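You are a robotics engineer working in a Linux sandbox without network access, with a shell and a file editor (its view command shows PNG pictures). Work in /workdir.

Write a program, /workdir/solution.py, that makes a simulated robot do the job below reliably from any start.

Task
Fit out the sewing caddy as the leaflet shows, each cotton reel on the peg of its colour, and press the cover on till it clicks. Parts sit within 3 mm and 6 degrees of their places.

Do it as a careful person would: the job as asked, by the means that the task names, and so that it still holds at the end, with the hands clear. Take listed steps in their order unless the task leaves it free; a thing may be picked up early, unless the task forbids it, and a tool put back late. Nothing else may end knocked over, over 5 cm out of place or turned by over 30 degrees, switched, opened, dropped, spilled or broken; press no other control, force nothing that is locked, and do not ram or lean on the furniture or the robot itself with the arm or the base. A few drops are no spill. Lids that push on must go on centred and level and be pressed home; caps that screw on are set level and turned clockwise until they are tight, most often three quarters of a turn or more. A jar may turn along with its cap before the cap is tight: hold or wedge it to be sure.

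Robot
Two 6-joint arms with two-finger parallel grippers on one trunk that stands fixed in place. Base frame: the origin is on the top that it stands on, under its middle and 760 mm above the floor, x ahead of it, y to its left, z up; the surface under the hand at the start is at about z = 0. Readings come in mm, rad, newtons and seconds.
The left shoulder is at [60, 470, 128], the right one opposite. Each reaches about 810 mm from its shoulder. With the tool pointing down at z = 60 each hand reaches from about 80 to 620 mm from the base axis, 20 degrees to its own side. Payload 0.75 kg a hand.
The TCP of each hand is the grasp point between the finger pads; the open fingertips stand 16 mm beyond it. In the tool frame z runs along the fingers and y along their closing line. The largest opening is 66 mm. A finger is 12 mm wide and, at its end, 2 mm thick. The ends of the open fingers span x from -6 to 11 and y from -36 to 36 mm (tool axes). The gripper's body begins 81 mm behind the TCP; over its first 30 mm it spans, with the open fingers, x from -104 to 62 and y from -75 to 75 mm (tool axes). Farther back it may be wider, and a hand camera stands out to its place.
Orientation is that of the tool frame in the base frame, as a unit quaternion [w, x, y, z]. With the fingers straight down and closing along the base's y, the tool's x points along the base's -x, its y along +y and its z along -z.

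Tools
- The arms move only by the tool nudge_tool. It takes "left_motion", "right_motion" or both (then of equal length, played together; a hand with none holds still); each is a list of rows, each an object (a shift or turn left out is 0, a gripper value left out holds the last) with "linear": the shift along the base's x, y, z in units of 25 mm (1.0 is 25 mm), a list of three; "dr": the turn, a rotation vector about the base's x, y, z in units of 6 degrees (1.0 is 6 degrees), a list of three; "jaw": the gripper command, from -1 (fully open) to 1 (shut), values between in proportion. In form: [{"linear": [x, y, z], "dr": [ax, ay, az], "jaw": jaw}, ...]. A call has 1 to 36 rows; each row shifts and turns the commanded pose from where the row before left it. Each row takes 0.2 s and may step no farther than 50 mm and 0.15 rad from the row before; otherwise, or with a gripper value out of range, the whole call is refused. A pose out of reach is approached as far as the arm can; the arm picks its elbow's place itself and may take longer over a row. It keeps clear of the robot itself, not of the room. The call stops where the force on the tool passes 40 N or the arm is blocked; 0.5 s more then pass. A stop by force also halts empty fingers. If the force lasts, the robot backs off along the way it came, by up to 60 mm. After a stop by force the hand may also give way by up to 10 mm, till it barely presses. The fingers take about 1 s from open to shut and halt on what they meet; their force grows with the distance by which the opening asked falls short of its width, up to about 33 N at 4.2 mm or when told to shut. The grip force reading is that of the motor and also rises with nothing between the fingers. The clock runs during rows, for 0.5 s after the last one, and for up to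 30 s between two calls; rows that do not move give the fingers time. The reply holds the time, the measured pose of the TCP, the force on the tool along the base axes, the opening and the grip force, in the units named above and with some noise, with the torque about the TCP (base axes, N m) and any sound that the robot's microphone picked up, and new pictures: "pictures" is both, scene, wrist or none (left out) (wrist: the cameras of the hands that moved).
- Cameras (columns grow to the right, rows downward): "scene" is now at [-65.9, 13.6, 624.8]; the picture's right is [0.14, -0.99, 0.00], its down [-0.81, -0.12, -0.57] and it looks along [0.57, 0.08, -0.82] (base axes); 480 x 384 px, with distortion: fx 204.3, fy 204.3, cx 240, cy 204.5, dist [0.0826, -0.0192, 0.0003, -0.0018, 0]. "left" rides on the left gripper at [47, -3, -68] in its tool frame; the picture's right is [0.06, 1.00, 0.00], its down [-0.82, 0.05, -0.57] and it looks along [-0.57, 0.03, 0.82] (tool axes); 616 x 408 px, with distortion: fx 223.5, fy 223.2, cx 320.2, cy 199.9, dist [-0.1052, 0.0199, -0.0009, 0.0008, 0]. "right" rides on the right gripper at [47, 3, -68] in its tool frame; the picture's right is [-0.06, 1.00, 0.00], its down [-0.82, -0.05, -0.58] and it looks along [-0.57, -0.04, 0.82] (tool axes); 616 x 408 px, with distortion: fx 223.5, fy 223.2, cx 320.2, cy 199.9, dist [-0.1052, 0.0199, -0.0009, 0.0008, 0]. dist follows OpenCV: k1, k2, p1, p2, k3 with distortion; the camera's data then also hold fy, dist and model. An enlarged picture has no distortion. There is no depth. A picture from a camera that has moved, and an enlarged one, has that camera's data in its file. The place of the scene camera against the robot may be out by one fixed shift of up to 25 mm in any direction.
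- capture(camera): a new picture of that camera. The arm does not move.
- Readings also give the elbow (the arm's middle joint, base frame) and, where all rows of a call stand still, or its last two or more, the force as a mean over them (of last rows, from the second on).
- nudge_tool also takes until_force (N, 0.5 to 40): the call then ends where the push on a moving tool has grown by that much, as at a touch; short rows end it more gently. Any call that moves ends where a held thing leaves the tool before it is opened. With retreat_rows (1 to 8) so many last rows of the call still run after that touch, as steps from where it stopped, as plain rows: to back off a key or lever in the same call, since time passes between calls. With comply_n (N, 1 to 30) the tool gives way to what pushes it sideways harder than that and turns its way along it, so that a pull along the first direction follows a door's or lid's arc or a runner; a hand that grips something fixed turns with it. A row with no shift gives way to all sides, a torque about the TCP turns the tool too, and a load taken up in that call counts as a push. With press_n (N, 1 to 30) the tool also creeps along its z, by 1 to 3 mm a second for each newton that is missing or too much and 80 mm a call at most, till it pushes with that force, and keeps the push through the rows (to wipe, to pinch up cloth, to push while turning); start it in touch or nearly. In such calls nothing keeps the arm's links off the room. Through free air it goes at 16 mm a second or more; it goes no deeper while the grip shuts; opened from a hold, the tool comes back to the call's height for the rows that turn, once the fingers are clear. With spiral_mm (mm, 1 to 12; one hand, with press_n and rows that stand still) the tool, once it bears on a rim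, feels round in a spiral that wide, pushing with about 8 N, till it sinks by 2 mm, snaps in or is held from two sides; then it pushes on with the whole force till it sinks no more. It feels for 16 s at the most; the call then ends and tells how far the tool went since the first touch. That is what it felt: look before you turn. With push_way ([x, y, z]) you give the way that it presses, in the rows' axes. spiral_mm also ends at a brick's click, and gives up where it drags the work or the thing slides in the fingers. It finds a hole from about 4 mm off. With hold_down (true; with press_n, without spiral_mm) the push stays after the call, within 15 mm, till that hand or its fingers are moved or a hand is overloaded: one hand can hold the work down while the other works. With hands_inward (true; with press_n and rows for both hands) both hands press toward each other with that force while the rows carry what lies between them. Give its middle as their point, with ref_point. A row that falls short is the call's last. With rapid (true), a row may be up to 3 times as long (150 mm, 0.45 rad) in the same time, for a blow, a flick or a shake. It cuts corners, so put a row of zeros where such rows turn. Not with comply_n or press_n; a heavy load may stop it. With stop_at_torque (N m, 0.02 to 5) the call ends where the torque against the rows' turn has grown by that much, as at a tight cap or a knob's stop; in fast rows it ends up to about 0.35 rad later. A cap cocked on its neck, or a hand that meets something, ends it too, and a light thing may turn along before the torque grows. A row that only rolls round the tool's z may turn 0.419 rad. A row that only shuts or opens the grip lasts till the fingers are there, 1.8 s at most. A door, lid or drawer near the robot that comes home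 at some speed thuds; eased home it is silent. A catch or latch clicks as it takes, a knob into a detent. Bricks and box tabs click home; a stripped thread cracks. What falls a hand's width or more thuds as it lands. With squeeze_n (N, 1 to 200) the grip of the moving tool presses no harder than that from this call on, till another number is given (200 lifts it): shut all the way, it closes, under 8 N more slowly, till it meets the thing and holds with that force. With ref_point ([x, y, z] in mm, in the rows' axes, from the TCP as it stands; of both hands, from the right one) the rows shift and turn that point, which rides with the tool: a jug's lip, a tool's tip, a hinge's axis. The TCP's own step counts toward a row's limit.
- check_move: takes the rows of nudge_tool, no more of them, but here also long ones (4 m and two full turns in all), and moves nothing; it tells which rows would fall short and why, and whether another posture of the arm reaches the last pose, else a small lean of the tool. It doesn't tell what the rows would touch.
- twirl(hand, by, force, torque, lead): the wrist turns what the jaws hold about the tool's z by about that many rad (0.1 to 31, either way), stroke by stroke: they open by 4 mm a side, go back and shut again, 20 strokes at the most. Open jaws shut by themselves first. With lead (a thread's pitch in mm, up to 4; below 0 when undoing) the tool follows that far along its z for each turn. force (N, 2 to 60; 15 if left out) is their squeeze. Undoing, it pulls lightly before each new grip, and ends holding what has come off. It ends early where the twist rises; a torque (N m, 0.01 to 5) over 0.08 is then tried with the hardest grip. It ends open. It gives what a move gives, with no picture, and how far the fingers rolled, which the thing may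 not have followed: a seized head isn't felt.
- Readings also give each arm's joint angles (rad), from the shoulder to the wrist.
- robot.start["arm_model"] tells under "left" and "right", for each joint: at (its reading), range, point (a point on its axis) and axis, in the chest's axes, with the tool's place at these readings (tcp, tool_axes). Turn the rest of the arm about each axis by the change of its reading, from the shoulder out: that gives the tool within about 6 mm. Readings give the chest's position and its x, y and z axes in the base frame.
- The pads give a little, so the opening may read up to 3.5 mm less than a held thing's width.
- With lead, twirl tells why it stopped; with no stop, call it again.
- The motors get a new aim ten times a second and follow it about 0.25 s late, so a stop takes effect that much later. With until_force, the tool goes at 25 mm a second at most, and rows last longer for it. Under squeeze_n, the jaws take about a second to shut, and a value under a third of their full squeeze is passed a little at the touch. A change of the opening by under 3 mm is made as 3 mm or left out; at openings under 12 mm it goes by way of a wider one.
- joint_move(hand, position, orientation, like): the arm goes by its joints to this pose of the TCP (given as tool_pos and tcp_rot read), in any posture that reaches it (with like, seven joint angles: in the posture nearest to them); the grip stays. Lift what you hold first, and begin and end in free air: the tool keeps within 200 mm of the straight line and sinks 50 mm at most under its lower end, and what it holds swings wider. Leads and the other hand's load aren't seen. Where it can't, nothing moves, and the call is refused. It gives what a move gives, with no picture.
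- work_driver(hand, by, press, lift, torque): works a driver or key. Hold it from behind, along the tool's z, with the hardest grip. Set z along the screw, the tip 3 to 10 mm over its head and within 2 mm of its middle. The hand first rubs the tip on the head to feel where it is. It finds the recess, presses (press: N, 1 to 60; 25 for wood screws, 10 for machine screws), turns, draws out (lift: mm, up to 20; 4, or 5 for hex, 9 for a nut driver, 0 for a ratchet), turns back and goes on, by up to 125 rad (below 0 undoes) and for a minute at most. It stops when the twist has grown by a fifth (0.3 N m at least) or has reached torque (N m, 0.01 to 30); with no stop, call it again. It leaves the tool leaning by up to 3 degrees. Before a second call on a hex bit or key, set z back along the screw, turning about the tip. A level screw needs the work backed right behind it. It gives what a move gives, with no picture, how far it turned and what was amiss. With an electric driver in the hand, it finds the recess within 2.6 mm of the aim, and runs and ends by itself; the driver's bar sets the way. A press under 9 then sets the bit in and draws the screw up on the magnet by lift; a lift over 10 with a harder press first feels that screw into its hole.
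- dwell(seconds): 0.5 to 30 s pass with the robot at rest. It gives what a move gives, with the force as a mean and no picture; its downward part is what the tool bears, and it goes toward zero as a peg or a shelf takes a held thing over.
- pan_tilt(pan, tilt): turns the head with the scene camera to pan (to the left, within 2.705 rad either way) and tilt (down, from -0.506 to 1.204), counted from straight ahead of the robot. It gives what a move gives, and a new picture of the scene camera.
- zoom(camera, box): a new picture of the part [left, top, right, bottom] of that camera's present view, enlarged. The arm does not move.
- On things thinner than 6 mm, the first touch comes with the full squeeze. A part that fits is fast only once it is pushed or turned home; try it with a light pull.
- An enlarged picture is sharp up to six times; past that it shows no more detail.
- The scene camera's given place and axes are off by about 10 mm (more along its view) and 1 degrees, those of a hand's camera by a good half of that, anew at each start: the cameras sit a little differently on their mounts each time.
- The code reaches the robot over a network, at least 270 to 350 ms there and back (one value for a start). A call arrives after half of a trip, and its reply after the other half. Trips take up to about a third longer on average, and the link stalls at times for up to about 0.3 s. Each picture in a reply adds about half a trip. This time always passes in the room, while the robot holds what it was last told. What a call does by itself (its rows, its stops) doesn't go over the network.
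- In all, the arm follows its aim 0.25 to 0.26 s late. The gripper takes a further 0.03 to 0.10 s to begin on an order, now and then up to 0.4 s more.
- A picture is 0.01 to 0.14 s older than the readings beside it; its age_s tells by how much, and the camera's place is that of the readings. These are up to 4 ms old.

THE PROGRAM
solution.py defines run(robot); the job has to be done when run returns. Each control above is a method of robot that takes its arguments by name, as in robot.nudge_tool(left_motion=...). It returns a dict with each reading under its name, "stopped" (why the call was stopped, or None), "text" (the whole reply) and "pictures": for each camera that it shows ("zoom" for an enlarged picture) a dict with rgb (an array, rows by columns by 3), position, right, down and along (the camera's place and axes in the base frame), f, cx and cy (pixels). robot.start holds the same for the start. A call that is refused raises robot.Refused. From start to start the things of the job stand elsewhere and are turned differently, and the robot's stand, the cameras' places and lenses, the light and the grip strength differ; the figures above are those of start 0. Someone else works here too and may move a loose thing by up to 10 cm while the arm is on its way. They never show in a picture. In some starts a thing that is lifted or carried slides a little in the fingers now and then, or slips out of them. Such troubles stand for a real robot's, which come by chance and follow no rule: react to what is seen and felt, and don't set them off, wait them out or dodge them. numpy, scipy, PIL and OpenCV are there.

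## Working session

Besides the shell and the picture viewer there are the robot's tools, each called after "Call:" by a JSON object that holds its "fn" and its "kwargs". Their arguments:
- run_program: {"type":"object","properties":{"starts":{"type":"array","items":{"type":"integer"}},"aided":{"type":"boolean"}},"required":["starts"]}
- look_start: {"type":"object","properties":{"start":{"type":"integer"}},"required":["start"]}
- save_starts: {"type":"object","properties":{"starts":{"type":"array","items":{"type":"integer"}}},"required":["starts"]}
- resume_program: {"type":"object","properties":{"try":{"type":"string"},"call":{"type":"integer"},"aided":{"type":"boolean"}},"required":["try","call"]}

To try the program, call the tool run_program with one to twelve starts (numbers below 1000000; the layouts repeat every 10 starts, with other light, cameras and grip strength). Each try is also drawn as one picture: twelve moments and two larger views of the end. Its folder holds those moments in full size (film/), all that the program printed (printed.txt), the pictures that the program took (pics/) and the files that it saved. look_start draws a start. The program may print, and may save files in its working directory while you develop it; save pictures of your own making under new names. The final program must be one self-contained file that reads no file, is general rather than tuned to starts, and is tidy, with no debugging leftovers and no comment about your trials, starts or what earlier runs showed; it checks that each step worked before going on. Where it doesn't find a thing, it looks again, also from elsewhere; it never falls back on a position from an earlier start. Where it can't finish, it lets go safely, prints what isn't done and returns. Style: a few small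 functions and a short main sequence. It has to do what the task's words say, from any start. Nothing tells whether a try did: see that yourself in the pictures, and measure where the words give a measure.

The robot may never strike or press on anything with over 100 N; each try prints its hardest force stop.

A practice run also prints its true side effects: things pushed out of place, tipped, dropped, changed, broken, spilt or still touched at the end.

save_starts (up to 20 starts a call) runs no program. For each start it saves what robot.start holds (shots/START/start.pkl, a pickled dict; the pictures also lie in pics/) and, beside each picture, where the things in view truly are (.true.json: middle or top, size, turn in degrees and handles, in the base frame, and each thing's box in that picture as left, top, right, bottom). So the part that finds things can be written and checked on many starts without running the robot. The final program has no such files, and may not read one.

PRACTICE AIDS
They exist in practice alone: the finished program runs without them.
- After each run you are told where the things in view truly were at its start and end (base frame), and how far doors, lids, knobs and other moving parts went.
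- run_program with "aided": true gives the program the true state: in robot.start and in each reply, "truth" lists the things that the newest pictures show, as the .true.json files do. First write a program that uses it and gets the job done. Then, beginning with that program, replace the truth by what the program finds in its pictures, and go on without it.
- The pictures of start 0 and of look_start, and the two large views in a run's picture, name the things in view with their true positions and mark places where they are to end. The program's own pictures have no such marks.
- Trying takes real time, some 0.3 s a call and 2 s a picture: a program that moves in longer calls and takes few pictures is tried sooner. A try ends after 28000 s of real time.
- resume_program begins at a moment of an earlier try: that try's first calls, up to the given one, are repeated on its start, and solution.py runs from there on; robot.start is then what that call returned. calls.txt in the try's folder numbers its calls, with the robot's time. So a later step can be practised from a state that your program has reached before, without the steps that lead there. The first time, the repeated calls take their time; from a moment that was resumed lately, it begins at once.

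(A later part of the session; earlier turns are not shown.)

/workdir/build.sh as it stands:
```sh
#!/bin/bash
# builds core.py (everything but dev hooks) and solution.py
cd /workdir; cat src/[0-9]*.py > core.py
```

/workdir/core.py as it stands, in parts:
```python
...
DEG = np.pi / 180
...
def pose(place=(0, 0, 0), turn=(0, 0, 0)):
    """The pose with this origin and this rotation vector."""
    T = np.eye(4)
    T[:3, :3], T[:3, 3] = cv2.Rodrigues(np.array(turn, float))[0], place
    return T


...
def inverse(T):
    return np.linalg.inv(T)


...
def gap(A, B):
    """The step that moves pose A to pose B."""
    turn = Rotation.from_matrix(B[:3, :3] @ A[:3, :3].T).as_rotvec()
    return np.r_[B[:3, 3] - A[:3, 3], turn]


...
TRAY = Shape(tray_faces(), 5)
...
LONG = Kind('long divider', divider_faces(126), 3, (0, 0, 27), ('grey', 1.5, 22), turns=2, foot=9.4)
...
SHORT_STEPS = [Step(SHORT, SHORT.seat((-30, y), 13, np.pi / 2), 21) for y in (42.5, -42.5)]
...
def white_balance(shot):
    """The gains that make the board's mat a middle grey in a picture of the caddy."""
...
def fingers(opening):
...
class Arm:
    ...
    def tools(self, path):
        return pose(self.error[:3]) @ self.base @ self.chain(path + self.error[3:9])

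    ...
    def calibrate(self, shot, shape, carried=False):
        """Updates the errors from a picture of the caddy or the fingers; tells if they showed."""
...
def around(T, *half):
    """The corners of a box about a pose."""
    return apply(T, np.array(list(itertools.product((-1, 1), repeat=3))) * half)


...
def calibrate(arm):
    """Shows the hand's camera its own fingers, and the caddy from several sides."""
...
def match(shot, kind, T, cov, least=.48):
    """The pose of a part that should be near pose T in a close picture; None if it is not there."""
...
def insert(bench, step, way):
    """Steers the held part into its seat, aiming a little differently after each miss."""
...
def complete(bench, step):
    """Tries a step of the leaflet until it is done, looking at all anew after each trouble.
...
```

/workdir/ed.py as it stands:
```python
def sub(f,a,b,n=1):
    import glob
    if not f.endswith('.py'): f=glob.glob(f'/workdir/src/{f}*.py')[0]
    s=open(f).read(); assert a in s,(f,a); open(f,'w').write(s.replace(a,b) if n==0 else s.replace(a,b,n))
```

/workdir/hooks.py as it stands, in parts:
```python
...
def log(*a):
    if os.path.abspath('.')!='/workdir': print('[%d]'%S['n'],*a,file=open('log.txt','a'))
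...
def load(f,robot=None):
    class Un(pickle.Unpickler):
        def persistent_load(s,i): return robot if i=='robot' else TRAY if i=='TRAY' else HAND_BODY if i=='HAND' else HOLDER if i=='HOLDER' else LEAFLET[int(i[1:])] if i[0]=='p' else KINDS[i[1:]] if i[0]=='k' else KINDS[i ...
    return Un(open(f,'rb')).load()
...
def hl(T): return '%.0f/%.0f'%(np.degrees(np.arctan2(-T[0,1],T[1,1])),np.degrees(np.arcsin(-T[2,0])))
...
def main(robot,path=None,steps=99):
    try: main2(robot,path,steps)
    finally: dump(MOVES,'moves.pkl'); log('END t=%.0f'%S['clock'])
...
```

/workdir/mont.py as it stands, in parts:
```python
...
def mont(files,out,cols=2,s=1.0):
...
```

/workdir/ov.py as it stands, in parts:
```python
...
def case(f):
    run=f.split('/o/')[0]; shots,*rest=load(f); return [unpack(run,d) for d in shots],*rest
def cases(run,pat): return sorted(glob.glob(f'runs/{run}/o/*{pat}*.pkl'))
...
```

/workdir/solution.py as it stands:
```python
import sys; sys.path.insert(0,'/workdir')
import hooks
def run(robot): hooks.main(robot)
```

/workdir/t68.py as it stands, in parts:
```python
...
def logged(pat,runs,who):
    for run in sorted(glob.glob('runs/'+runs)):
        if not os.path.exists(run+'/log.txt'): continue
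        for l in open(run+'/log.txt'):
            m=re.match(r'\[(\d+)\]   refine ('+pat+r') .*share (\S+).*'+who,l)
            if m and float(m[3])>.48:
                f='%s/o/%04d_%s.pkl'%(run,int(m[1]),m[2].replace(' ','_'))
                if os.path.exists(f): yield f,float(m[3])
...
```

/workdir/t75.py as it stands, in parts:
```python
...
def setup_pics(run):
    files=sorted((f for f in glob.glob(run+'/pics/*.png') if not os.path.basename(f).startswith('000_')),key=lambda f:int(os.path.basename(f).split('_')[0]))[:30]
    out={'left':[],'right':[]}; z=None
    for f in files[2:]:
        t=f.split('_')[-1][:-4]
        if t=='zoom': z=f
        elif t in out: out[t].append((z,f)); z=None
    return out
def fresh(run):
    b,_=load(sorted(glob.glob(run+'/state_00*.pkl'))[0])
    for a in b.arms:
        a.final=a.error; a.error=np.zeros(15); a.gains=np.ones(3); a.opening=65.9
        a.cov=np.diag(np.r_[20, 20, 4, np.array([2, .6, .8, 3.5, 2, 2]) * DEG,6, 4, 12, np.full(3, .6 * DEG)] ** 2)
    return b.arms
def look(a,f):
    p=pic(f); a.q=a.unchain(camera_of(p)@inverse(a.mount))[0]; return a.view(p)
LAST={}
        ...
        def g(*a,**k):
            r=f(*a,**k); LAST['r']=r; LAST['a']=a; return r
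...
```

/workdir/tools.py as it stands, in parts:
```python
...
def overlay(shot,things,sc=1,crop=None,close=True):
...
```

View /workdir/v/a.png

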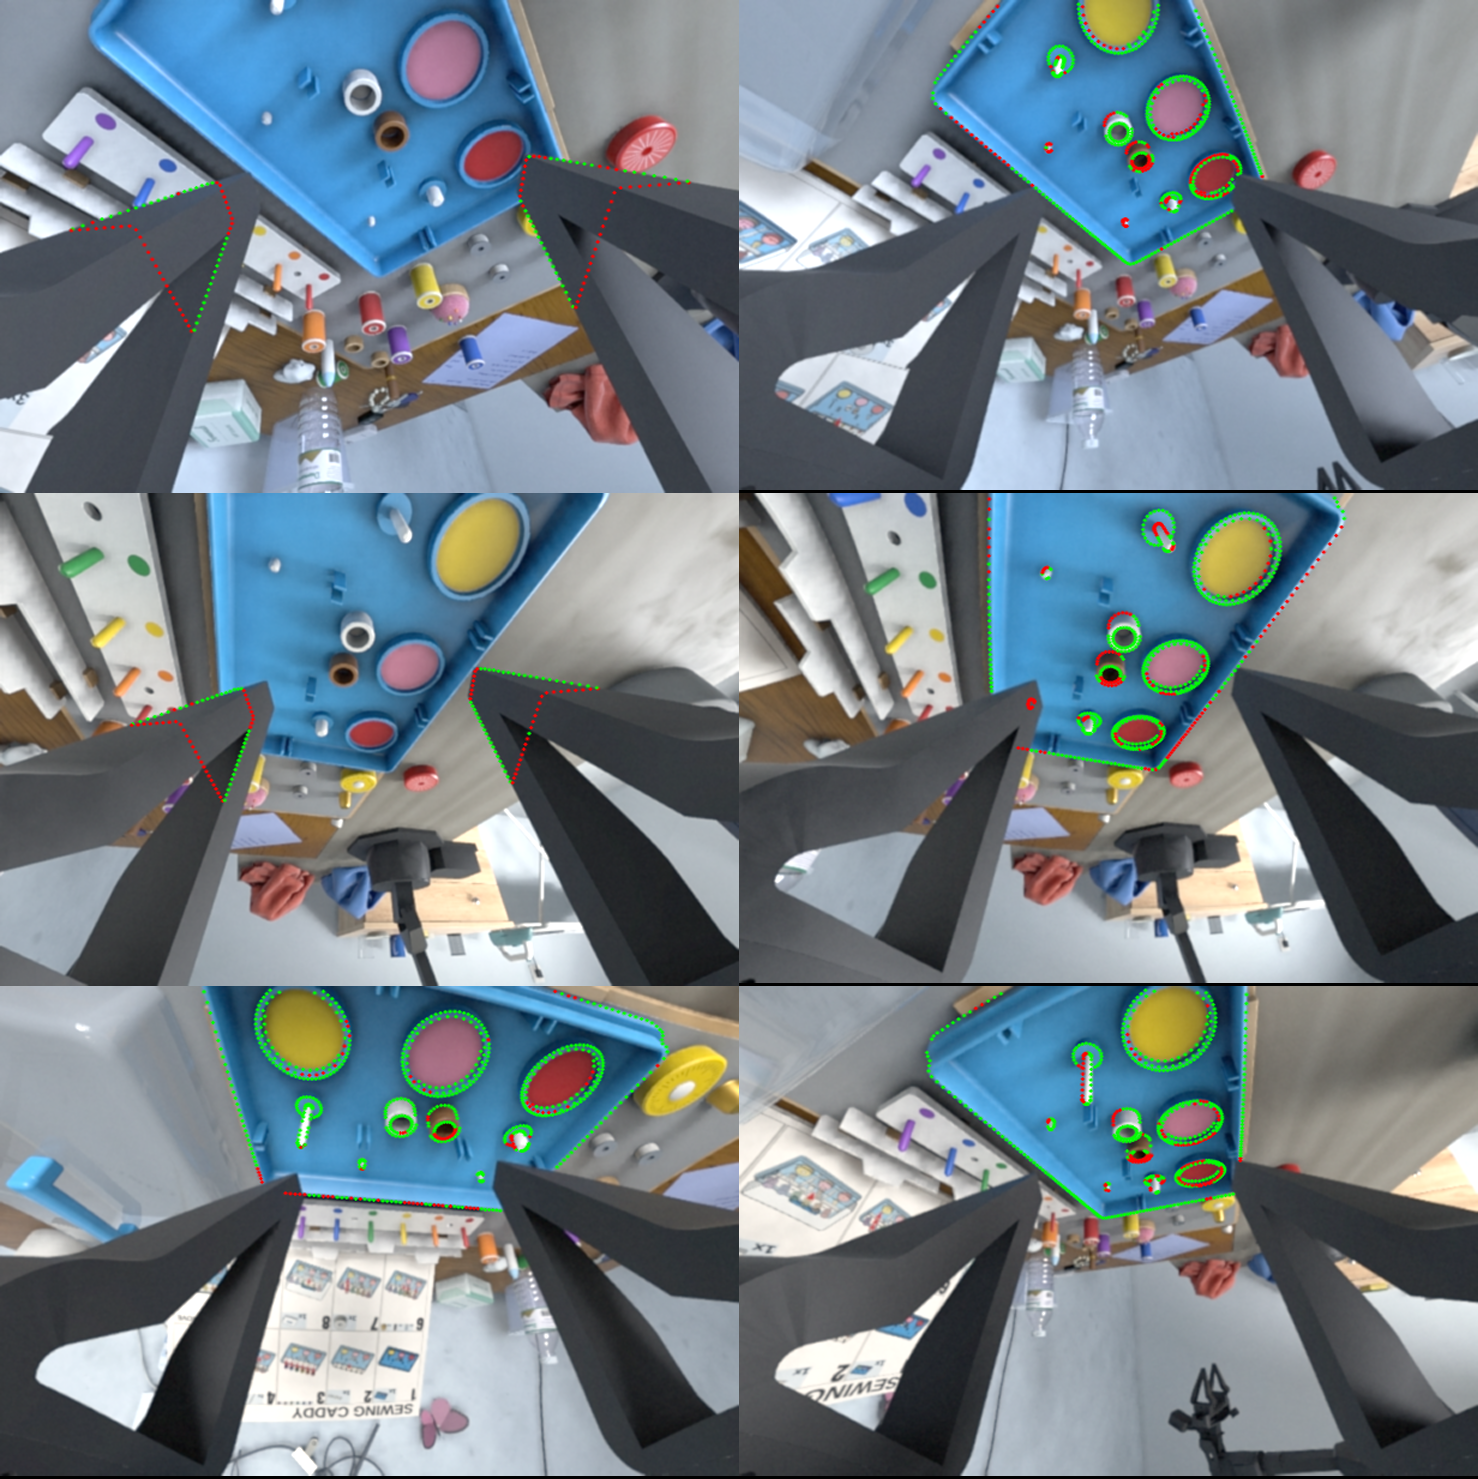

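```bash
cd /workdir; export OMP_NUM_THREADS=1 OPENBLAS_NUM_THREADS=1; time python t75.py 04[05]_
```

```text
040_start76 l F0.64,92,1.9 T0.74,438,1.4 F0.65,93,0.5 T0.69,473,2.2 T0.84,588,1.5 T0.79,530,1.5 [ 0.4 -0.2  0.4 -0.6 -0.2]
040_start76 r F0.62,89,1.3 T0.75,433,1.3 F0.65,93,0.6 T0.68,458,1.1 T0.83,581,1.2 T0.78,526,1.2 [ 0.3 -0.4  0.2  0.2  0.8]
040_start77 l F0.60,87,2.1 T0.69,424,1.5 F0.62,90,0.9 T0.64,428,1.4 T0.76,532,0.6 T0.72,477,1.1 [ 0.   0.  -0.7 -0.7 -0.1]
040_start77 r F0.61,88,0.9 T0.84,503,2.5 F0.67,97,0.3 T0.74,487,1.2 T0.85,593,1.2 T0.79,534,1.1 [-0.3 -0.1 -0.1  0.2  0.1]
040_start78 l F0.61,88,2.0 T0.79,476,0.9 F0.67,96,0.8 T0.66,457,2.5 T0.81,571,1.3 T0.74,508,1.1 [ 0.2 -0.2 -0.7 -0.3  0.4]
040_start78 r F0.54,78,2.1 T0.86,444,0.5 F0.59,85,0.4 T0.75,501,0.9 T0.84,538,1.2 T0.84,517,0.6 [-0.3 -0.1 -0.1 -0.1  0.1]
040_start79 l F0.63,91,2.0 T0.74,465,2.5 F0.62,90,0.6 T0.66,458,2.3 T0.79,563,1.7 T0.73,505,1.5 [-0.6  0.2 -0.  -0.2 -0.3]
040_start79 r F0.62,90,0.6 T0.87,463,2.3 F0.63,91,0.2 T0.69,460,2.1 T0.81,547,1.9 T0.78,504,1.9 [ 0.7 -0.   0.2 -0.  -0. ]
040_start80 l F0.67,97,1.2 T0.82,475,1.1 F0.66,95,0.3 T0.70,478,1.6 T0.85,602,1.3 T0.78,524,1.7 [-0.1  0.1  0.1  0.2 -0.3]
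040_start80 r F0.60,86,1.1 T0.82,428,2.4 F0.65,93,0.6 T0.69,453,1.3 T0.87,585,1.6 T0.80,512,1.0 [ 0.3 -0.2  0.4  0.1  0.6]
040_start81 l F0.59,85,1.3 T0.58,332,1.2 F0.62,89,0.6 T0.57,392,3.5 T0.72,488,3.1 T0.67,458,1.7 [-0.1 -0.   0.9  0.2  0.8]
040_start81 r F0.62,89,1.8 T0.83,509,1.8 F0.62,89,0.6 T0.74,515,1.4 T0.83,604,1.5 T0.75,530,2.1 [ 0.3 -0.7 -0.2 -0.3 -0.1]
040_start82 l F0.56,81,1.7 T0.74,464,1.0 F0.62,89,0.8 T0.67,462,1.5 T0.74,527,1.1 T0.74,506,0.8 [-0.2 -0.3 -0.5 -0.2 -0.5]
040_start82 r F0.53,76,0.7 T0.86,504,1.9 F0.62,89,0.7 T0.73,489,1.9 T0.84,575,1.5 T0.74,520,1.4 [ 0.3  0.1  0.6 -0.2  0.1]
040_start83 l F0.58,84,1.4 T0.74,449,1.4 F0.60,87,0.8 T0.62,433,2.0 T0.78,559,1.1 T0.72,501,1.4 [-0.1 -0.1 -0.5 -0.2 -0.3]
040_start83 r F0.53,77,1.3 T0.73,457,1.1 F0.64,92,0.7 T0.72,473,2.1 T0.81,555,0.9 T0.75,498,1.4 [ 0.4 -0.6  0.4  0.6 -0.3]
040_start84 l F0.62,90,2.3 T0.83,458,1.4 F0.65,94,0.6 T0.70,470,1.1 T0.82,578,1.3 T0.79,527,1.4 [-0.1  0.3 -0.1 -0.4  0.2]
040_start84 r F0.57,82,1.6 T0.83,407,1.8 F0.59,85,0.2 T0.68,451,1.1 T0.78,511,1.5 T0.74,454,1.3 [ 0.2 -0.2  0.1  0.1 -0.4]
040_start85 l F0.57,82,1.6 T0.76,406,1.1 F0.62,90,0.5 T0.72,482,1.3 T0.80,519,1.7 T0.80,489,2.1 [ 0.  -0.6 -0.5  0.5 -0.3]
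040_start85 r F0.59,85,1.9 T0.74,445,0.4 F0.65,94,0.5 T0.72,496,1.9 T0.81,570,1.1 T0.75,491,0.9 [ 0.  -0.2  0.2 -0.1  0.2]
040_start86 l F0.64,92,1.3 T0.66,398,1.8 F0.67,96,0.2 T0.56,370,1.8 T0.81,535,1.4 T0.65,408,1.2 [ 0.2 -0.  -0.2 -0.2  0.2]
040_start86 r F0.62,89,1.9 T0.70,384,1.7 F0.68,98,0.4 T0.56,362,2.8 T0.79,549,2.2 T0.66,441,1.5 [ 0.1 -0.  -0.6  0.3  0.6]
040_start87 l F0.60,86,1.2 T0.79,458,0.4 F0.61,88,0.5 T0.72,485,1.8 T0.80,535,1.3 T0.79,510,0.9 [-0.2  0.1 -0.3 -0.5 -0.3]
040_start87 r F0.55,79,1.2 T0.74,451,2.2 F0.60,87,0.5 T0.73,488,1.3 T0.79,547,1.3 T0.69,451,1.1 [-0.3  0.1  0.2 -0.2  0.2]
045_start100 l F0.60,87,1.1 T0.72,397,0.7 F0.65,94,0.2 T0.69,466,1.1 T0.82,570,1.4 T0.78,532,1.9 [-0.3  0.3 -0.2  0.3  0.1]
045_start100 r F0.61,88,1.8 T0.85,491,2.3 F0.67,96,0.4 T0.72,481,1.3 T0.81,581,1.2 T0.78,537,1.9 [ 0.5 -0.4  0.2  0.4  0.2]
045_start101 l F0.64,92,1.5 T0.81,459,1.6 F0.62,89,0.8 T0.71,489,1.1 T0.82,571,1.2 T0.79,541,1.7 [ 0.1 -0.2 -0.2 -0.8 -0.4]
045_start101 r F0.56,80,1.1 T0.77,454,1.5 F0.65,93,0.4 T0.70,465,1.7 T0.77,529,1.1 T0.72,483,2.1 [ 0.4 -0.6  0.1 -0.4  0.4]
045_start102 l F0.61,88,1.5 T0.81,470,0.9 F0.64,92,0.7 T0.70,479,1.9 T0.78,554,1.8 T0.74,507,1.3 [-0.3 -0.4 -0.5  0.5 -0.2]
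045_start102 r F0.53,77,1.4 T0.83,504,2.0 F0.58,84,0.7 T0.69,459,1.7 T0.77,528,2.0 T0.74,495,2.3 [ 0.5  0.   0.1 -0.5  0.4]
045_start103 l F0.62,90,1.4 T0.81,504,1.8 F0.62,90,0.4 T0.69,472,1.6 T0.81,562,1.5 T0.77,528,0.8 [-0.2 -0.   0.9 -0.2 -0.5]
045_start103 r F0.51,73,1.9 T0.77,423,1.8 F0.60,86,0.6 T0.72,482,2.5 T0.77,514,1.5 T0.78,508,1.1 [ 0.3 -0.5  0.2  0.8  0.2]
045_start104 l F0.63,91,0.6 T0.85,494,1.0 F0.66,95,0.2 T0.70,478,1.6 T0.86,601,0.8 T0.81,545,1.3 [-0.   0.1 -0.1  0.3  0.2]
045_start104 r F0.56,81,0.9 T0.79,444,1.6 F0.63,91,0.4 T0.68,461,1.6 T0.78,530,1.3 T0.76,504,1.8 [ 0.3 -0.1  0.1 -0.1  0.2]
045_start105 l F0.62,90,1.1 T0.78,437,1.5 F0.67,96,0.4 T0.64,432,1.8 T0.74,497,1.8 T0.73,480,1.5 [ 0.1 -0.6 -0.2 -0.3  0.2]
045_start105 r F0.54,78,1.8 T0.86,539,1.2 F0.62,89,0.5 T0.71,474,1.3 T0.82,583,1.3 T0.77,517,1.6 [ 0.  -0.2 -0.  -0.6  0. ]
045_start106 l F0.64,92,0.7 T0.81,451,1.5 F0.67,96,0.6 T0.68,463,1.6 T0.82,573,1.0 T0.79,514,1.7 [ 0.3 -0.1 -0.2 -0.4 -0.1]
045_start106 r F0.62,89,2.4 T0.80,466,1.2 F0.63,91,0.4 T0.69,476,1.4 T0.82,585,1.4 T0.72,483,1.4 [ 0.3 -0.3 -0.4  0.3  0.4]
045_start107 l F0.64,92,1.2 T0.77,466,0.4 F0.65,94,0.7 T0.76,517,1.6 T0.84,589,0.7 T0.79,523,1.2 [-0.2  0.1 -0.3 -0.1 -0.6]
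045_start107 r F0.47,67,3.0 T0.75,463,2.4 F0.53,76,0.8 T0.72,495,4.7 T0.86,589,6.1 T0.80,514,7.6 [-1.6  1.2  0.3  1.4  1.6]
045_start108 l F0.62,89,2.2 T0.79,443,0.9 F0.61,88,1.0 T0.70,462,2.6 T0.82,576,1.6 T0.78,522,1.0 [ 0.  -0.1 -0.3 -0.2 -0.5]
045_start108 r F0.60,86,1.5 T0.86,503,0.6 F0.61,88,0.3 T0.76,509,1.3 T0.84,582,1.0 T0.82,546,0.7 [-0.2 -0.1  0.1  0.3 -0.6]
045_start109 l F0.59,85,1.9 T0.74,448,1.7 F0.62,89,0.6 T0.66,450,2.2 T0.76,526,2.2 T0.77,526,2.2 [-0.5  0.3 -0.4 -0.  -0.4]
045_start109 r F0.60,86,1.7 T0.83,464,2.1 F0.61,88,0.3 T0.67,444,1.5 T0.79,524,1.8 T0.78,497,2.1 [ 0.7 -0.1  0.6 -0.2  0.6]
045_start110 l F0.64,92,0.9 T0.81,430,1.4 F0.67,96,0.5 T0.69,465,1.5 T0.87,600,1.1 T0.79,510,1.5 [-0.1  0.1 -0.2  0.4 -0.5]
045_start110 r F0.60,86,0.6 T0.78,415,2.1 F0.67,97,0.4 T0.70,458,1.4 T0.86,597,1.4 T0.79,524,1.3 [ 0.3 -0.2  0.1 -0.1 -0. ]
045_start111 l F0.60,86,2.3 T0.78,478,1.5 F0.62,89,0.3 T0.68,464,1.4 T0.80,559,1.5 T0.73,502,1.2 [ 0.1 -0.3  0.1 -0.2  0.2]
045_start111 r F0.54,78,1.8 T0.82,509,1.6 F0.67,96,0.8 T0.70,472,2.5 T0.79,566,1.2 T0.71,493,2.2 [ 0.5 -0.8 -0.1 -0.5 -0.5]
real	0m36.561s
user	0m34.253s
sys	0m1.216s
```

```bash
cd /workdir; export OMP_NUM_THREADS=1 OPENBLAS_NUM_THREADS=1; cat > t76.py <<'E'
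"""stress of set-up calibration: old order against fingers last"""
from t75 import *
cal=RAW['calibrate']
def go(run,side,mode,init):
    a=[a for a in fresh(run) if a.side==side][0]
    if init is not None: a.error[9:]=a.final[9:]+init
    later=[]; out=[]
    def fing(s):
        cal(a,s,fingers(a.opening),carried=True); r=LAST['r']; _,shape,prior,cov=LAST['a'][:4]; g=gap(prior,r.pose); out.append('F%.2f,%.1f(%s)'%(r.share,np.sqrt(g@inverse(cov)@g),np.sqrt(np.trace(cov[:3,:3])).round(1)))
    for z,f in setup_pics(run)[side][:4]:
        if z:
            s=look(a,z); s.blockers=[]
            if mode==0: fing(s)
            else: later.append(s)
        s=look(a,f)
        if cal(a,s,TRAY): a.gains=white_balance(s)
        else: out.append('Tfail')
    for s in later[::-1] if mode==2 else later: fing(s)
    return a,out
if __name__=='__main__':
  rng=np.random.default_rng(1); bad=[0,0,0]; n=0
  for run in sorted(glob.glob('runs/'+sys.argv[1]+'*')):
    for side in ('left','right'):
        ref,o=go(run,side,2,None)
        if '107' in run: print(run,side,o,ref.error/u15)
        for k in range(int(sys.argv[2])):
            init=rng.uniform(-1,1,6)*[13,11,14,DEG,DEG,DEG]; n+=1
            if '107' in run and side=='right': init+=ref.error[9:]-ref.final[9:]
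            for mode in (0,1,2):
                a,o=go(run,side,mode,init); d=(a.error-ref.error)[9:12]
                if np.linalg.norm(d)>2.5: bad[mode]+=1; print(run[5:],side,mode,init[:3],d,o,flush=True)
  print(n,bad)
E
time python t76.py 045_ 3
```

```text
045_start101 right 0 [-8.  -9.2  9.9] [-5.2  5.4  9.5] ['F0.47,4.2(14.1)', 'F0.49,1.6(1.1)']
045_start101 right 0 [ -5.9 -10.8   4.1] [-4.1 -5.8  8.6] ['F0.40,3.4(14.1)', 'F0.48,3.0(9.4)']
045_start104 right 0 [-7.8 10.7  7.2] [-5.8  5.1 10.5] ['F0.43,3.2(14.1)', 'F0.53,1.6(1.2)']
runs/045_start107 left ['F0.65,1.3(2.1)', 'F0.63,0.4(1.1)'] [ 7.2 -0.7 -1.3 -0.4 -0.2  0.2  1.   0.5 -0.3  0.1 -2.2  3.9 -0.3 -0.  -0.6]
045_start107 left 0 [  8.5  -9.6 -11.4] [-5.2 -5.7  9.3] ['F0.34,1.1(14.1)', 'F0.49,3.7(9.4)']
runs/045_start107 right ['F0.62,1.3(2.0)', 'F0.47,0.2(1.1)'] [-7.5 -0.1 -1.1  2.6 -0.4  0.1 -5.  -1.  -2.1 -4.8 -5.8  1.5 -0.6  0.1  0.2]
045_start110 left 0 [ 8.7 -9.9  9.2] [ 4.2 -5.8 -9.9] ['F0.43,3.5(14.1)', 'F0.41,0.7(1.3)', 'Tfail']
72 [5, 0, 0]
real	3m46.520s
user	3m40.949s
sys	0m8.075s
```

```bash
cd /workdir; export OMP_NUM_THREADS=1 OPENBLAS_NUM_THREADS=1; cp -r src src_045; cat ed.py; cat > e.py <<'E'
from ed import sub
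sub('50','''    """Shows the hand's camera its own fingers, and the caddy from several sides."""
    views = ((0, 10, 170), (50, 15, 140), (-50, 25, 150), (10, 35, 170), (-90, 0, 140), (0, 0, 200))
    fingers_seen = views_taken = 0
''','''    """Shows the hand's camera the caddy from several sides, and its own fingers.

    The edges of the fingers are easily mixed up, so they are fitted last, with little left open.
    """
    views = ((0, 10, 170), (50, 15, 140), (-50, 25, 150), (10, 35, 170), (-90, 0, 140), (0, 0, 200))
    close_ups = []
''')
sub('50','''        if fingers_seen < 2:
            shot = arm.look(points=around(arm.tool, 20, 55, 20))
            shot.blockers = []
            fingers_seen += arm.calibrate(shot, fingers(arm.opening), carried=True)
        shot = arm.look()
        if arm.calibrate(shot, TRAY):
            arm.gains, views_taken = white_balance(shot), views_taken + 1
        if views_taken == 4 and fingers_seen:
            return
''','''        shot = arm.look()
        if arm.calibrate(shot, TRAY):
            arm.gains = white_balance(shot)
            close_ups.append(arm.look(points=around(arm.tool, 20, 55, 20)))
            close_ups[-1].blockers = []
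        if len(close_ups) >= 4 and sum(arm.calibrate(close_up, fingers(arm.opening), carried=True)
                                       for close_up in close_ups):
            return
''')
sub('90','''            bench.done[step] = complete(bench, step)
            for touched in SHORT_STEPS * (step.kind is LONG):
                bench.done[touched] = complete(bench, touched)
''','''            neighbours = SHORT_STEPS * (step.kind is LONG)   # may block it, or be shifted by it
            for each in (*neighbours, step, *neighbours):
                bench.done[each] = complete(bench, each)
''')
E
python e.py; ./build.sh; awk 'length>100' core.py; python - <<'E'
from hooks import *
M=load('runs/045_start107/moves.pkl'); b,_=load('runs/045_start107/state_09_564.pkl')
for m in M:
    if 513<=m['n']<=524 or 722<=m['n']<=734:
        a=[a for a in b.arms if a.side==m['side']][0]; T=a.tools(m['path']); E=a.tools(m['q'][None])[0]
        print(m['n'],m['side'],len(T),'from',T[0,:3,3],'to',T[-1,:3,3],'got',E[:3,3],hl(E),m['stop'],np.array(m['force']),m['opening'],'zmin',T[:,2,3].min().round())
E
grep -nE "RETRY|grip 8|STOP|SOUND" runs/045_start107/log.txt | tail -22 | cut -c1-150
```

```text
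def sub(f,a,b,n=1):
    import glob
    if not f.endswith('.py'): f=glob.glob(f'/workdir/src/{f}*.py')[0]
    s=open(f).read(); assert a in s,(f,a); open(f,'w').write(s.replace(a,b) if n==0 else s.replace(a,b,n))
513 left 2 from [31.7 13.  75.9] to [30.3 12.1 77.9] got [29.9 12.1 77.4] -90/65 None [ 2.3 -1.7 -0.8] 2.1 zmin 76.0
514 left 3 from [29.9 12.1 77.4] to [28.9 13.1 65.1] got [30.4 11.6 75. ] -90/65 None [-3.4  4.   5.7] 2.1 zmin 65.0
515 left 2 from [30.4 11.6 75. ] to [30.4 11.6 80.1] got [30.2 11.5 78.4] -90/65 None [ 1.  -1.8 -0.9] 2.1 zmin 75.0
516 left 8 from [30.2 11.5 78.4] to [ 30.1  11.6 185.6] got [ 29.8  12.  185.2] -91/65 None [ 1.  -0.2 -1.7] 2.1 zmin 78.0
517 left 8 from [ 29.8  12.  185.2] to [197.5   6.9 125.5] got [198.3   9.  128.9] -90/30 None [ 1.9 -1.2  0.8] 2.1 zmin 125.0
518 left 8 from [198.3   9.  128.9] to [197.5   6.9  50.2] got [225.7  38.5  59. ] -88/29 None [-9.8 17.5  4.4] 5.5 zmin 50.0
520 left 4 from [202.2   9.4  55.9] to [202.2   9.4  96.6] got [202.8   8.8  90. ] -90/30 None [10.8 -9.2  1. ] 8.0 zmin 56.0
521 left 4 from [202.8   8.8  90. ] to [202.8   8.8 125. ] got [201.3   9.4 126. ] -91/30 None [-9.6  6.2 -2.7] 8.0 zmin 90.0
523 left 24 from [201.8   9.3 126.2] to [  6.4 540.2 296.9] got [  6.6 541.4 300.3] 19/0 None [1.1 0.7 1. ] 8.0 zmin 126.0
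722 left 3 from [31.7  9.7 76.4] to [32.2  9.7 74.3] got [33.1  9.6 75.9] -91/65 None [0.3 1.5 1.4] 2.1 zmin 74.0
723 left 3 from [33.1  9.6 75.9] to [32.4  9.7 74.3] got [32.4  9.8 75.2] -91/65 None [ 1.3 -0.5  3.3] 2.1 zmin 74.0
724 left 3 from [32.4  9.8 75.2] to [31.4 10.8 62.3] got [33.1  8.7 74.1] -91/65 None [-1.   0.8  9.8] 2.1 zmin 62.0
725 left 2 from [33.1  8.7 74.1] to [33.1  8.7 77.2] got [33.   8.7 76.4] -91/65 None [ 3.5 -3.6  0.7] 2.1 zmin 74.0
726 left 8 from [33.   8.7 76.4] to [ 33.    8.7 179.4] got [ 32.9   9.2 175. ] -91/65 None [ 4.1 -3.2 -0.3] 2.1 zmin 76.0
727 left 8 from [ 32.9   9.2 175. ] to [208.1  16.  128.2] got [209.7  17.2 126.6] -91/34 None [ 0.8 -0.5 -0.6] 2.1 zmin 128.0
728 left 8 from [209.7  17.2 126.6] to [208.1  16.   51. ] got [211.9  20.1  53.5] -90/34 None [ 4.9 -2.7  1.6] 2.1 zmin 51.0
730 left 4 from [208.5  19.2  52.7] to [208.5  19.2  96.7] got [209.1  19.1  92.9] -91/34 None [ 4.9 -4.5  0.7] 8.0 zmin 53.0
731 left 4 from [209.1  19.1  92.9] to [209.1  19.1 127.9] got [207.9  20.3 128.4] -91/34 None [-9.3  6.6 -1.6] 8.0 zmin 93.0
733 left 24 from [207.7  20.6 126.7] to [  6.4 540.1 296.8] got [  4.4 541.7 299.6] 19/0 None [0.8 2.  1.1] 8.0 zmin 127.0
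145:[317]   grip 8.0 -> 8.4 F0 moved [-0.2  1.1 -0.5]
160:[348]   grip 8.0 -> 8.0 F0 moved [-0.3  0.1 -0.1]
237:[515] RETRY the long divider does not go in
238:[519]   grip 8.0 -> 8.0 F0 moved [-23.5 -29.1  -3. ]
317:[725] RETRY the long divider does not go in
318:[729]   grip 8.0 -> 8.0 F0 moved [-3.4 -0.9 -0.8]
330:[780] RETRY the long divider is not where it was
343:[833] RETRY the long divider could not be gripped
357:[887] RETRY the long divider could not be gripped
370:[940] RETRY the long divider could not be gripped
382:[990] RETRY the long divider is not where it was
394:[1040] RETRY the long divider is not where it was
```

```bash
cd /workdir; cat > solution.py <<'E'
import sys; sys.path.insert(0,'/workdir')
import hooks
def run(robot): hooks.main(robot,'/workdir/runs/045_start107/state_09_350.pkl',[7,8,9,7,8])
E
```

```text
(no output)
```

Call:
{"fn": "resume_program", "kwargs": {"try": "045_start107", "call": 350}}

```text
start 107: the program ran to its end; ended at 2087 s after 946 calls; force stops 0; side effects: none; picture: runs/046_start107/film.png
truly, at the start (base frame, mm): reel rack middle [458.0, 15.0, 35.0], turned -90.0 degrees; red cotton reel middle [442.0, 192.0, 29.0], turned -90.0 degrees; orange cotton reel middle [508.0, 174.0, 29.0], turned -41.0 degrees; yellow cotton reel middle [375.0, 192.0, 29.0], turned -90.0 degrees; green cotton reel middle [586.0, 302.0, 12.0], turned -90.0 degrees; blue cotton reel middle [406.0, 388.0, 20.0], turned 49.0 degrees; purple cotton reel middle [457.0, 273.0, 29.0], turned 123.0 degrees; long divider middle [510.0, 15.0, 27.0], turned -90.0 degrees; short divider middle [540.0, 90.0, 27.0], turned -90.0 degrees; short divider middle [540.0, -60.0, 27.0], turned -90.0 degrees; needle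 wheel middle [157.0, 183.0, 9.0], turned 3.0 degrees; tape measure middle [245.0, 192.0, 18.0], turned -90.0 degrees; pin cushion middle [375.0, 252.0, 25.0], turned -90.0 degrees; brass thimble middle [245.0, 252.0, 20.0], turned -90.0 degrees; white bobbin middle [231.0, 347.0, 11.0], turned 52.0 degrees; white bobbin middle [310.0, 252.0, 15.0], turned -90.0 degrees
truly, at the end (base frame, mm): reel rack middle [373.0, 14.0, 31.0], turned -90.0 degrees; red cotton reel middle [377.0, 114.0, 41.0], turned -136.0 degrees; orange cotton reel middle [376.0, 75.0, 41.0], turned -72.0 degrees; yellow cotton reel middle [377.0, 35.0, 41.0], turned -74.0 degrees; green cotton reel middle [376.0, -6.0, 41.0], turned 32.0 degrees; blue cotton reel middle [376.0, -45.0, 41.0], turned -11.0 degrees; purple cotton reel middle [375.0, -85.0, 41.0], turned 123.0 degrees; long divider middle [511.0, 58.0, 20.0], turned -95.0 degrees; short divider middle [282.0, -28.0, 31.0], turned 0.0 degrees; short divider middle [293.0, 60.0, 31.0], turned 175.0 degrees; needle wheel middle [157.0, 183.0, 9.0], turned 3.0 degrees; tape measure middle [245.0, 192.0, 18.0], turned -90.0 degrees; pin cushion middle [375.0, 252.0, 25.0], turned -90.0 degrees; brass thimble middle [245.0, 252.0, 20.0], turned -90.0 degrees; white bobbin middle [231.0, 347.0, 11.0], turned 53.0 degrees; white bobbin middle [310.0, 252.0, 15.0], turned -90.0 degrees
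stopped the long divider is not where it was
```

```bash
cd /workdir; export OMP_NUM_THREADS=1 OPENBLAS_NUM_THREADS=1; head -14 runs/046_start107/log.txt | cut -c1-170; ls runs/046_start107/o | head -5; cat > t73.py <<'E'
from ov import *
ims=[]
for f in cases('046_start107','short')[:4]:
    shots,kind,T,cov,R=case(f); s=shots[0]
    im=overlay(s,[(kind.shape,R)]); cv2.putText(im,os.path.basename(f)[:4],(5,18),0,.55,(0,255,255),1); ims.append(im)
mont(ims,'v/a.png',2,1.2)
E
python t73.py
```

```text
[357]   refine short divider [-0.2  1.2  0.7 -0.8 -0.9  0.2] share 0.58 n 79 at [-30.2  43.7  31.2] axis [-0.9  0.8] agree 0.29 confirm<inspect
[364]   refine short divider [-1.3 -0.2  0.3  0.3 -0.3  0.4] share 0.77 n 104 at [-31.3 -42.7  30.8] axis [-0.3 -0.3] agree 0.57 confirm<inspect
[364] == step 9 long divider t=643
[364]   plan l2.7 -90/30>-90/30 at [198.9   0.1  26.9] tilt 0
[367]   refine long divider [-0.5  0.3 -0.6 -0.2  0.2  0. ] share 0.68 n 110 at [198.3   0.4  26.3] axis [-0.1  0.2] agree 1.00 sight<approach
[368]   plan l2.3 -90/30>-90/30 at [198.3   0.4  26.3] tilt 0
[370]   refine long divider [-0.  -0.7 -0.7 -0.2  0.1 -0. ] share 0.67 n 114 at [198.3  -0.3  25.6] axis [0.1 0.4] agree 1.00 confirm<pick
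[371]   settled in 0 [-0.1 -0.8  0.3] yaw -0.2 
[372]   grip 0.0 -> 2.3 F23 moved [ 0.7 -0.5 -0.9]
[377]   refine long divider [-0.2  2.1  0.8  0.3  0.4 -1.1] share 0.75 n 286 at [ 28.7  -0.3 101.5] axis [ 0.4 -0.1] agree 0.98 in_hand<look_at_seat
[381]   refine long divider [-0.1  0.1  0.2 -0.2  0.  -0.4] share 0.76 n 274 at [30.2 -0.1 60.2] axis [-0.2  0.3] agree 0.99 in_hand<look_at_seat
[386]   settled in 5 [-0.2 -0.1  1.2] yaw -0.1 
[387]   entered [-0.5  0.1 18.2] F [-2.1  2.4  2.1]
[388]   lowered in 2 left 15.9
0357_short_divider.pkl
0364_short_divider.pkl
0367_long_divider.pkl
0370_long_divider.pkl
0377_long_divider.pkl
```

View /workdir/v/a.png

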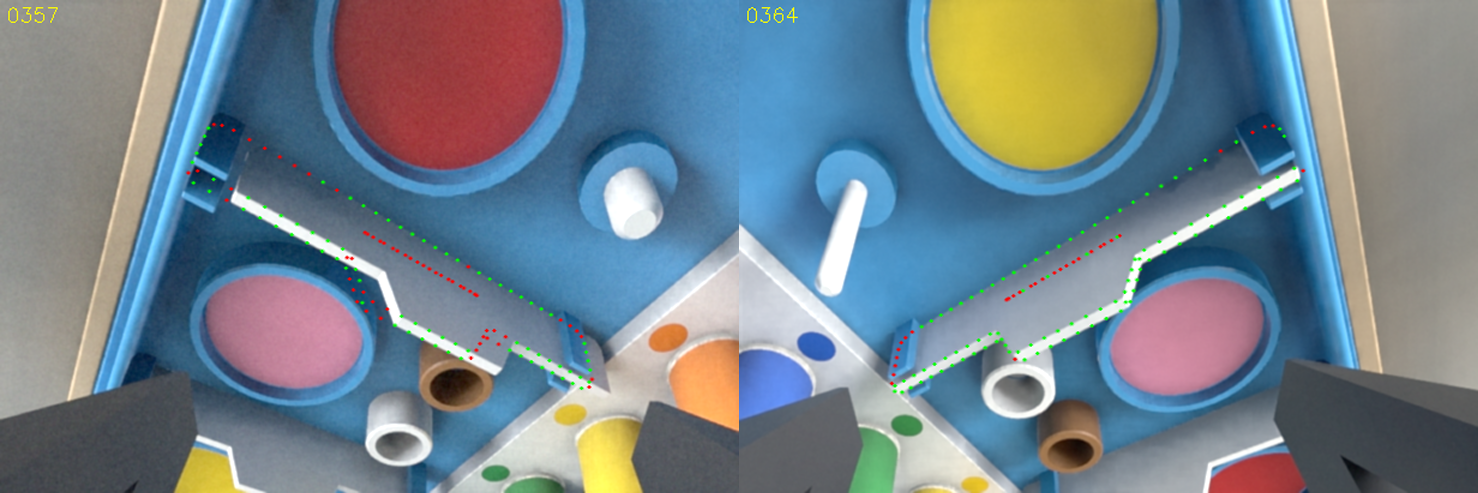

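```bash
cd /workdir; export OMP_NUM_THREADS=1 OPENBLAS_NUM_THREADS=1; cat > t77.py <<'E'
from ov import *
import re
rng=np.random.default_rng(0)
def insp(run,name):
    for l in open(run+'/log.txt'):
        if name in l and 'confirm<inspect' in l: yield '%s/o/%04d_%s.pkl'%(run,int(re.match(r'\[(\d+)',l)[1]),name.replace(' ','_'))
bad=0;n=0
for run in sorted(glob.glob('runs/046*')+glob.glob('runs/045*')+glob.glob('runs/040*')):
    for f in insp(run,'short divider'):
        shots,kind,T,cov,R=case(f); out=[]
        for d in (0,rng.uniform(5,12),-rng.uniform(5,12),rng.uniform(12,25)):
            P=T@pose(d*Y); c=cov.copy(); c[:3,:3]+=float(sys.argv[1])**2*np.outer(T[:3,1],T[:3,1])
            r=RAW['refine'](shots,kind,P,c); e=(r.pose-R)[0,3]; out.append('%.0f:%.1f(%.2f)'%(d,e,r.share)); n+=1; bad+=abs(e)>2 and '046' not in run
        print(f[5:28],*out,flush=True)
print(n,bad)
E
time python t77.py 8
```

```text
040_start76/o/0393_shor 0:-0.0(0.72) 9:0.5(0.70) -7:0.5(0.70) 13:0.5(0.70)
040_start76/o/0400_shor 0:-0.0(0.79) 5:-0.0(0.79) -11:3.1(0.63) 24:-13.5(0.51)
040_start77/o/0371_shor 0:-0.1(0.70) 9:0.0(0.70) -10:-0.0(0.70) 19:-0.1(0.69)
040_start77/o/0378_shor 0:-0.0(0.77) 12:-0.0(0.80) -11:-0.0(0.80) 12:-0.0(0.80)
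040_start78/o/0336_shor 0:0.1(0.72) 11:0.1(0.69) -5:0.0(0.66) 21:0.1(0.72)
040_start78/o/0343_shor 0:-0.0(0.81) 6:-0.0(0.81) -11:0.0(0.81) 19:-0.0(0.81)
040_start79/o/0347_shor 0:-0.0(0.67) 7:-0.0(0.67) -8:-0.0(0.67) 12:-0.0(0.67)
040_start79/o/0354_shor 0:0.0(0.76) 6:0.0(0.76) -10:3.3(0.64) 20:-0.0(0.76)
040_start80/o/0369_shor 0:-0.0(0.70) 9:-0.0(0.70) -8:0.0(0.70) 25:0.0(0.74)
040_start80/o/0376_shor 0:-0.0(0.76) 12:-0.0(0.76) -10:3.3(0.63) 20:-0.0(0.76)
040_start81/o/0394_shor 0:0.0(0.71) 10:0.0(0.70) -8:0.5(0.69) 14:0.4(0.68)
040_start81/o/0401_shor 0:0.0(0.72) 10:0.6(0.69) -9:7.2(0.61) 16:0.6(0.70)
040_start82/o/0353_shor 0:-0.0(0.64) 8:0.0(0.64) -11:0.1(0.62) 24:-0.0(0.65)
040_start82/o/0360_shor 0:-0.0(0.66) 8:-0.0(0.66) -9:-0.0(0.66) 16:0.0(0.66)
040_start83/o/0355_shor 0:-0.0(0.72) 9:0.0(0.72) -7:-0.1(0.65) 17:-0.1(0.65)
040_start83/o/0362_shor 0:0.0(0.77) 11:0.7(0.71) -7:3.4(0.67) 20:0.7(0.72)
040_start84/o/0345_shor 0:0.0(0.74) 6:0.0(0.74) -11:0.0(0.74) 22:-0.0(0.74)
040_start84/o/0352_shor 0:-0.0(0.74) 7:-0.0(0.74) -11:5.1(0.60) 13:0.1(0.74)
040_start85/o/0356_shor 0:0.0(0.69) 7:0.6(0.69) -6:0.6(0.69) 18:0.6(0.69)
040_start85/o/0363_shor 0:0.0(0.77) 11:-0.2(0.77) -7:-0.2(0.76) 13:-0.1(0.76)
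040_start86/o/0341_shor 0:0.0(0.66) 8:-0.0(0.66) -6:0.0(0.66) 13:0.0(0.66)
040_start86/o/0348_shor 0:0.0(0.74) 9:0.0(0.72) -7:0.0(0.74) 21:0.0(0.74)
040_start87/o/0388_shor 0:-0.0(0.75) 6:-0.0(0.75) -12:6.9(0.62) 17:-0.0(0.75)
040_start87/o/0395_shor 0:0.0(0.79) 6:-0.0(0.79) -9:0.0(0.79) 24:-12.9(0.56)
045_start100/o/0338_sho 0:-0.0(0.69) 8:-0.0(0.69) -12:0.0(0.69) 18:-0.0(0.69)
045_start100/o/0345_sho 0:0.0(0.74) 8:-0.0(0.74) -9:0.1(0.77) 25:-13.2(0.54)
045_start101/o/0353_sho 0:-0.0(0.73) 12:-0.1(0.69) -8:0.0(0.73) 22:-0.0(0.73)
045_start101/o/0360_sho 0:-0.0(0.75) 8:0.8(0.73) -9:0.8(0.73) 22:-11.7(0.52)
045_start102/o/0353_sho 0:-0.0(0.67) 8:-0.0(0.68) -10:-0.0(0.68) 21:0.0(0.68)
045_start102/o/0360_sho 0:-0.0(0.77) 12:-0.0(0.77) -6:-0.0(0.75) 21:-10.6(0.50)
045_start103/o/0402_sho 0:0.0(0.69) 11:-0.0(0.69) -12:0.0(0.69) 12:-0.0(0.69)
045_start103/o/0409_sho 0:-0.0(0.80) 11:-0.0(0.80) -12:0.2(0.77) 24:-12.4(0.56)
045_start104/o/0356_sho 0:-0.0(0.72) 6:-0.0(0.72) -12:0.0(0.72) 24:-13.3(0.49)
045_start104/o/0363_sho 0:0.0(0.76) 11:-0.0(0.76) -8:0.0(0.76) 15:-0.0(0.75)
045_start105/o/0427_sho 0:-0.0(0.71) 11:-0.0(0.71) -11:6.6(0.56) 15:-0.1(0.74)
045_start105/o/0434_sho 0:0.0(0.78) 9:-0.0(0.78) -8:0.0(0.78) 24:-12.6(0.58)
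045_start106/o/0388_sho 0:-0.0(0.65) 5:0.1(0.72) -10:0.2(0.68) 20:0.1(0.72)
045_start106/o/0395_sho 0:-0.0(0.72) 5:-0.0(0.75) -10:7.2(0.62) 12:-0.0(0.72)
045_start108/o/0404_sho 0:0.0(0.71) 10:0.0(0.71) -9:0.0(0.72) 24:0.1(0.72)
045_start108/o/0411_sho 0:-0.0(0.81) 5:-0.0(0.81) -11:0.0(0.81) 13:-0.1(0.74)
045_start109/o/0357_sho 0:-0.0(0.69) 7:-0.0(0.70) -8:-0.0(0.70) 25:-12.6(0.49)
045_start109/o/0364_sho 0:0.0(0.76) 9:-0.0(0.76) -7:0.0(0.76) 15:-0.0(0.76)
045_start110/o/0348_sho 0:0.0(0.71) 11:-0.2(0.66) -7:-0.2(0.66) 14:-0.2(0.66)
045_start110/o/0355_sho 0:-0.2(0.69) 7:-0.0(0.73) -9:-0.1(0.68) 19:-0.2(0.69)
045_start111/o/0349_sho 0:-0.0(0.66) 11:0.6(0.68) -9:0.6(0.67) 16:0.6(0.67)
045_start111/o/0356_sho 0:-0.0(0.78) 8:0.0(0.76) -11:0.0(0.78) 20:-0.0(0.78)
046_start107/o/0357_sho 0:9.4(0.77) 12:9.4(0.77) -8:9.4(0.77) 19:9.4(0.77)
046_start107/o/0364_sho 0:0.6(0.73) 9:-8.6(0.61) -11:-0.0(0.77) 14:0.0(0.77)
192 18
real	0m28.297s
user	0m27.291s
sys	0m1.185s
```

```bash
cd /workdir; echo "true shorts (inspect):"; cat runs/0{34,37,40,45}_*/log.txt | grep "short divider.*confirm<inspect" | sed -E 's/.*share ([0-9.]+) n ([0-9]+).*agree ([0-9.]+).*/\3:\1/' | sort | head -30 | tr '\n' ' '; echo; echo "true longs (after release):"; cat runs/0{34,37,40,45}_*/log.txt | grep "long divider.*confirm<fit_part" | sed -E 's/.*share ([0-9.]+) n ([0-9]+).*agree ([0-9.]+).*/\3:\1/' | sort | head -20 | tr '\n' ' '; echo; echo "other inspects"; grep "confirm<inspect" runs/0{3[2-9],4}*/log.txt | grep -v "short divider" | sed -E 's/runs.(.*).log.txt:(\[[0-9]+\]) *refine (.*) share ([0-9.]+) n ([0-9]+).*agree ([0-9.]+).*/\1 \2 \3 \4 \5 \6/' | awk '$(NF-2)>0.5' | head -70
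```

```text
true shorts (inspect):
0.01:0.23 0.02:0.25 0.23:0.65 0.23:0.68 0.23:0.71 0.25:0.74 0.26:0.67 0.27:0.64 0.27:0.69 0.29:0.66 0.30:0.66 0.31:0.69 0.31:0.70 0.32:0.66 0.32:0.69 0.32:0.70 0.32:0.72 0.33:0.71 0.33:0.71 0.33:0.72 0.36:0.72 0.37:0.69 0.38:0.74 0.41:0.73 0.43:0.70 0.44:0.76 0.48:0.72 0.49:0.76 0.51:0.66 0.51:0.74 
true longs (after release):
0.83:0.83 0.90:0.74 0.91:0.76 0.92:0.70 0.93:0.67 0.95:0.60 0.95:0.68 0.95:0.76 0.95:0.81 0.95:0.88 0.95:0.98 0.96:0.72 0.96:0.74 0.96:0.83 0.96:0.85 0.97:0.64 0.97:0.71 0.97:0.73 0.97:0.82 0.97:0.86 
other inspects
033_start1022 [1053] needle wheel [-0.   0.6  0.7 -0.3 -0.2  0. ] 0.94 210 0.75
033_start1022 [2326] bobbin [  0.4   0.3 -12.9   0.6   0.2   0. ] 0.87 122 0.89
033_start1022 [2363] bobbin [  0.3   0.3 -12.5   0.6   0.3   0. ] 0.86 124 0.94
033_start1022 [2400] bobbin [  0.2   0.2 -12.6   0.7   0.4  -0. ] 0.86 123 0.86
033_start1022 [2443] bobbin [  0.2   0.1 -12.3   0.7   0.4   0. ] 0.82 116 0.87
033_start1022 [2499] bobbin [  0.1  -0.1 -12.4   0.7   0.5   0. ] 0.82 121 0.88
033_start1022 [2536] bobbin [ -0.   -0.2 -12.3   0.6   0.7  -0. ] 0.84 121 0.88
033_start1036 [1823] long divider [ 7.   0.1  0.5 -0.2 -2.6 -0.3] 0.59 68 0.60
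035_start58 [901] long divider [ 6.3 -1.2  2.6  1.3 -4.7  0.6] 0.56 75 0.84
035_start58 [957] long divider [ 8.2  0.1 -0.4 -0.3  1.3  0.6] 0.52 63 0.87
037_start72 [556] bobbin [  1.   -0.1 -12.5  -0.1   0.2   0. ] 0.83 121 0.91
037_start72 [559] bobbin [  0.7   0.1 -12.7   0.2   0.2   0. ] 0.87 115 0.84
040_start83 [557] bobbin [ -0.    0.1 -12.5   0.   -0.1  -0. ] 0.91 102 0.92
040_start87 [605] bobbin [  0.8   0.2 -12.8   0.1   0.1  -0. ] 0.72 106 0.98
045_start102 [555] bobbin [  1.    0.1 -12.7   0.3   0.1  -0. ] 0.86 107 0.85
045_start102 [628] bobbin [  0.7   0.4 -12.8   0.3   0.1   0. ] 0.83 102 0.85
045_start104 [420] pin cushion [ 0.4 -0.5  1.3 -2.2 -0.8  0. ] 0.82 104 0.73
045_start107 [533] long divider [-2.5  1.8 -2.1  1.2 -1.4  0.2] 0.51 94 0.24
045_start107 [743] long divider [-2.4 -2.8 -2.3 -1.2 -2.5 -1.1] 0.57 86 0.27
045_start107 [787] long divider [ 3.2 -0.5  0.8  0.1 -4.4 -0.4] 0.60 71 0.14
045_start107 [840] long divider [ 4.7 -0.4  0.6 -0.9  1.  -0.6] 0.56 68 0.16
045_start107 [846] long divider [-2.  -3.2 -2.8 -0.2 -5.7 -0.5] 0.51 93 0.29
045_start107 [900] long divider [-2.  -2.8 -2.4 -0.7 -7.2 -0.8] 0.52 93 0.30
045_start107 [1000] long divider [-0.3 -2.  -6.2  0.  -4.7 -0.4] 0.56 89 0.27
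046_start107 [546] long divider [  2.8  -0.3   0.1  -0.4 -16.1  -0.5] 0.70 117 0.83
046_start107 [767] long divider [-2.7  1.5 -1.8  1.4 -1.4  0.2] 0.52 94 0.24
046_start107 [982] long divider [ 3.6 -0.9  1.7 -0.3 -4.1 -0.4] 0.60 70 0.15
046_start107 [1038] long divider [-1.6 -2.3 -2.6 -1.4 -4.8 -1. ] 0.54 91 0.29
046_start107 [1174] long divider [-1.5 -1.2 -3.2 -2.3 -3.8 -1.5] 0.54 89 0.28
046_start107 [1230] long divider [-0.2 -2.3 -5.7 -0.2 -3.6 -0.4] 0.57 90 0.27
```

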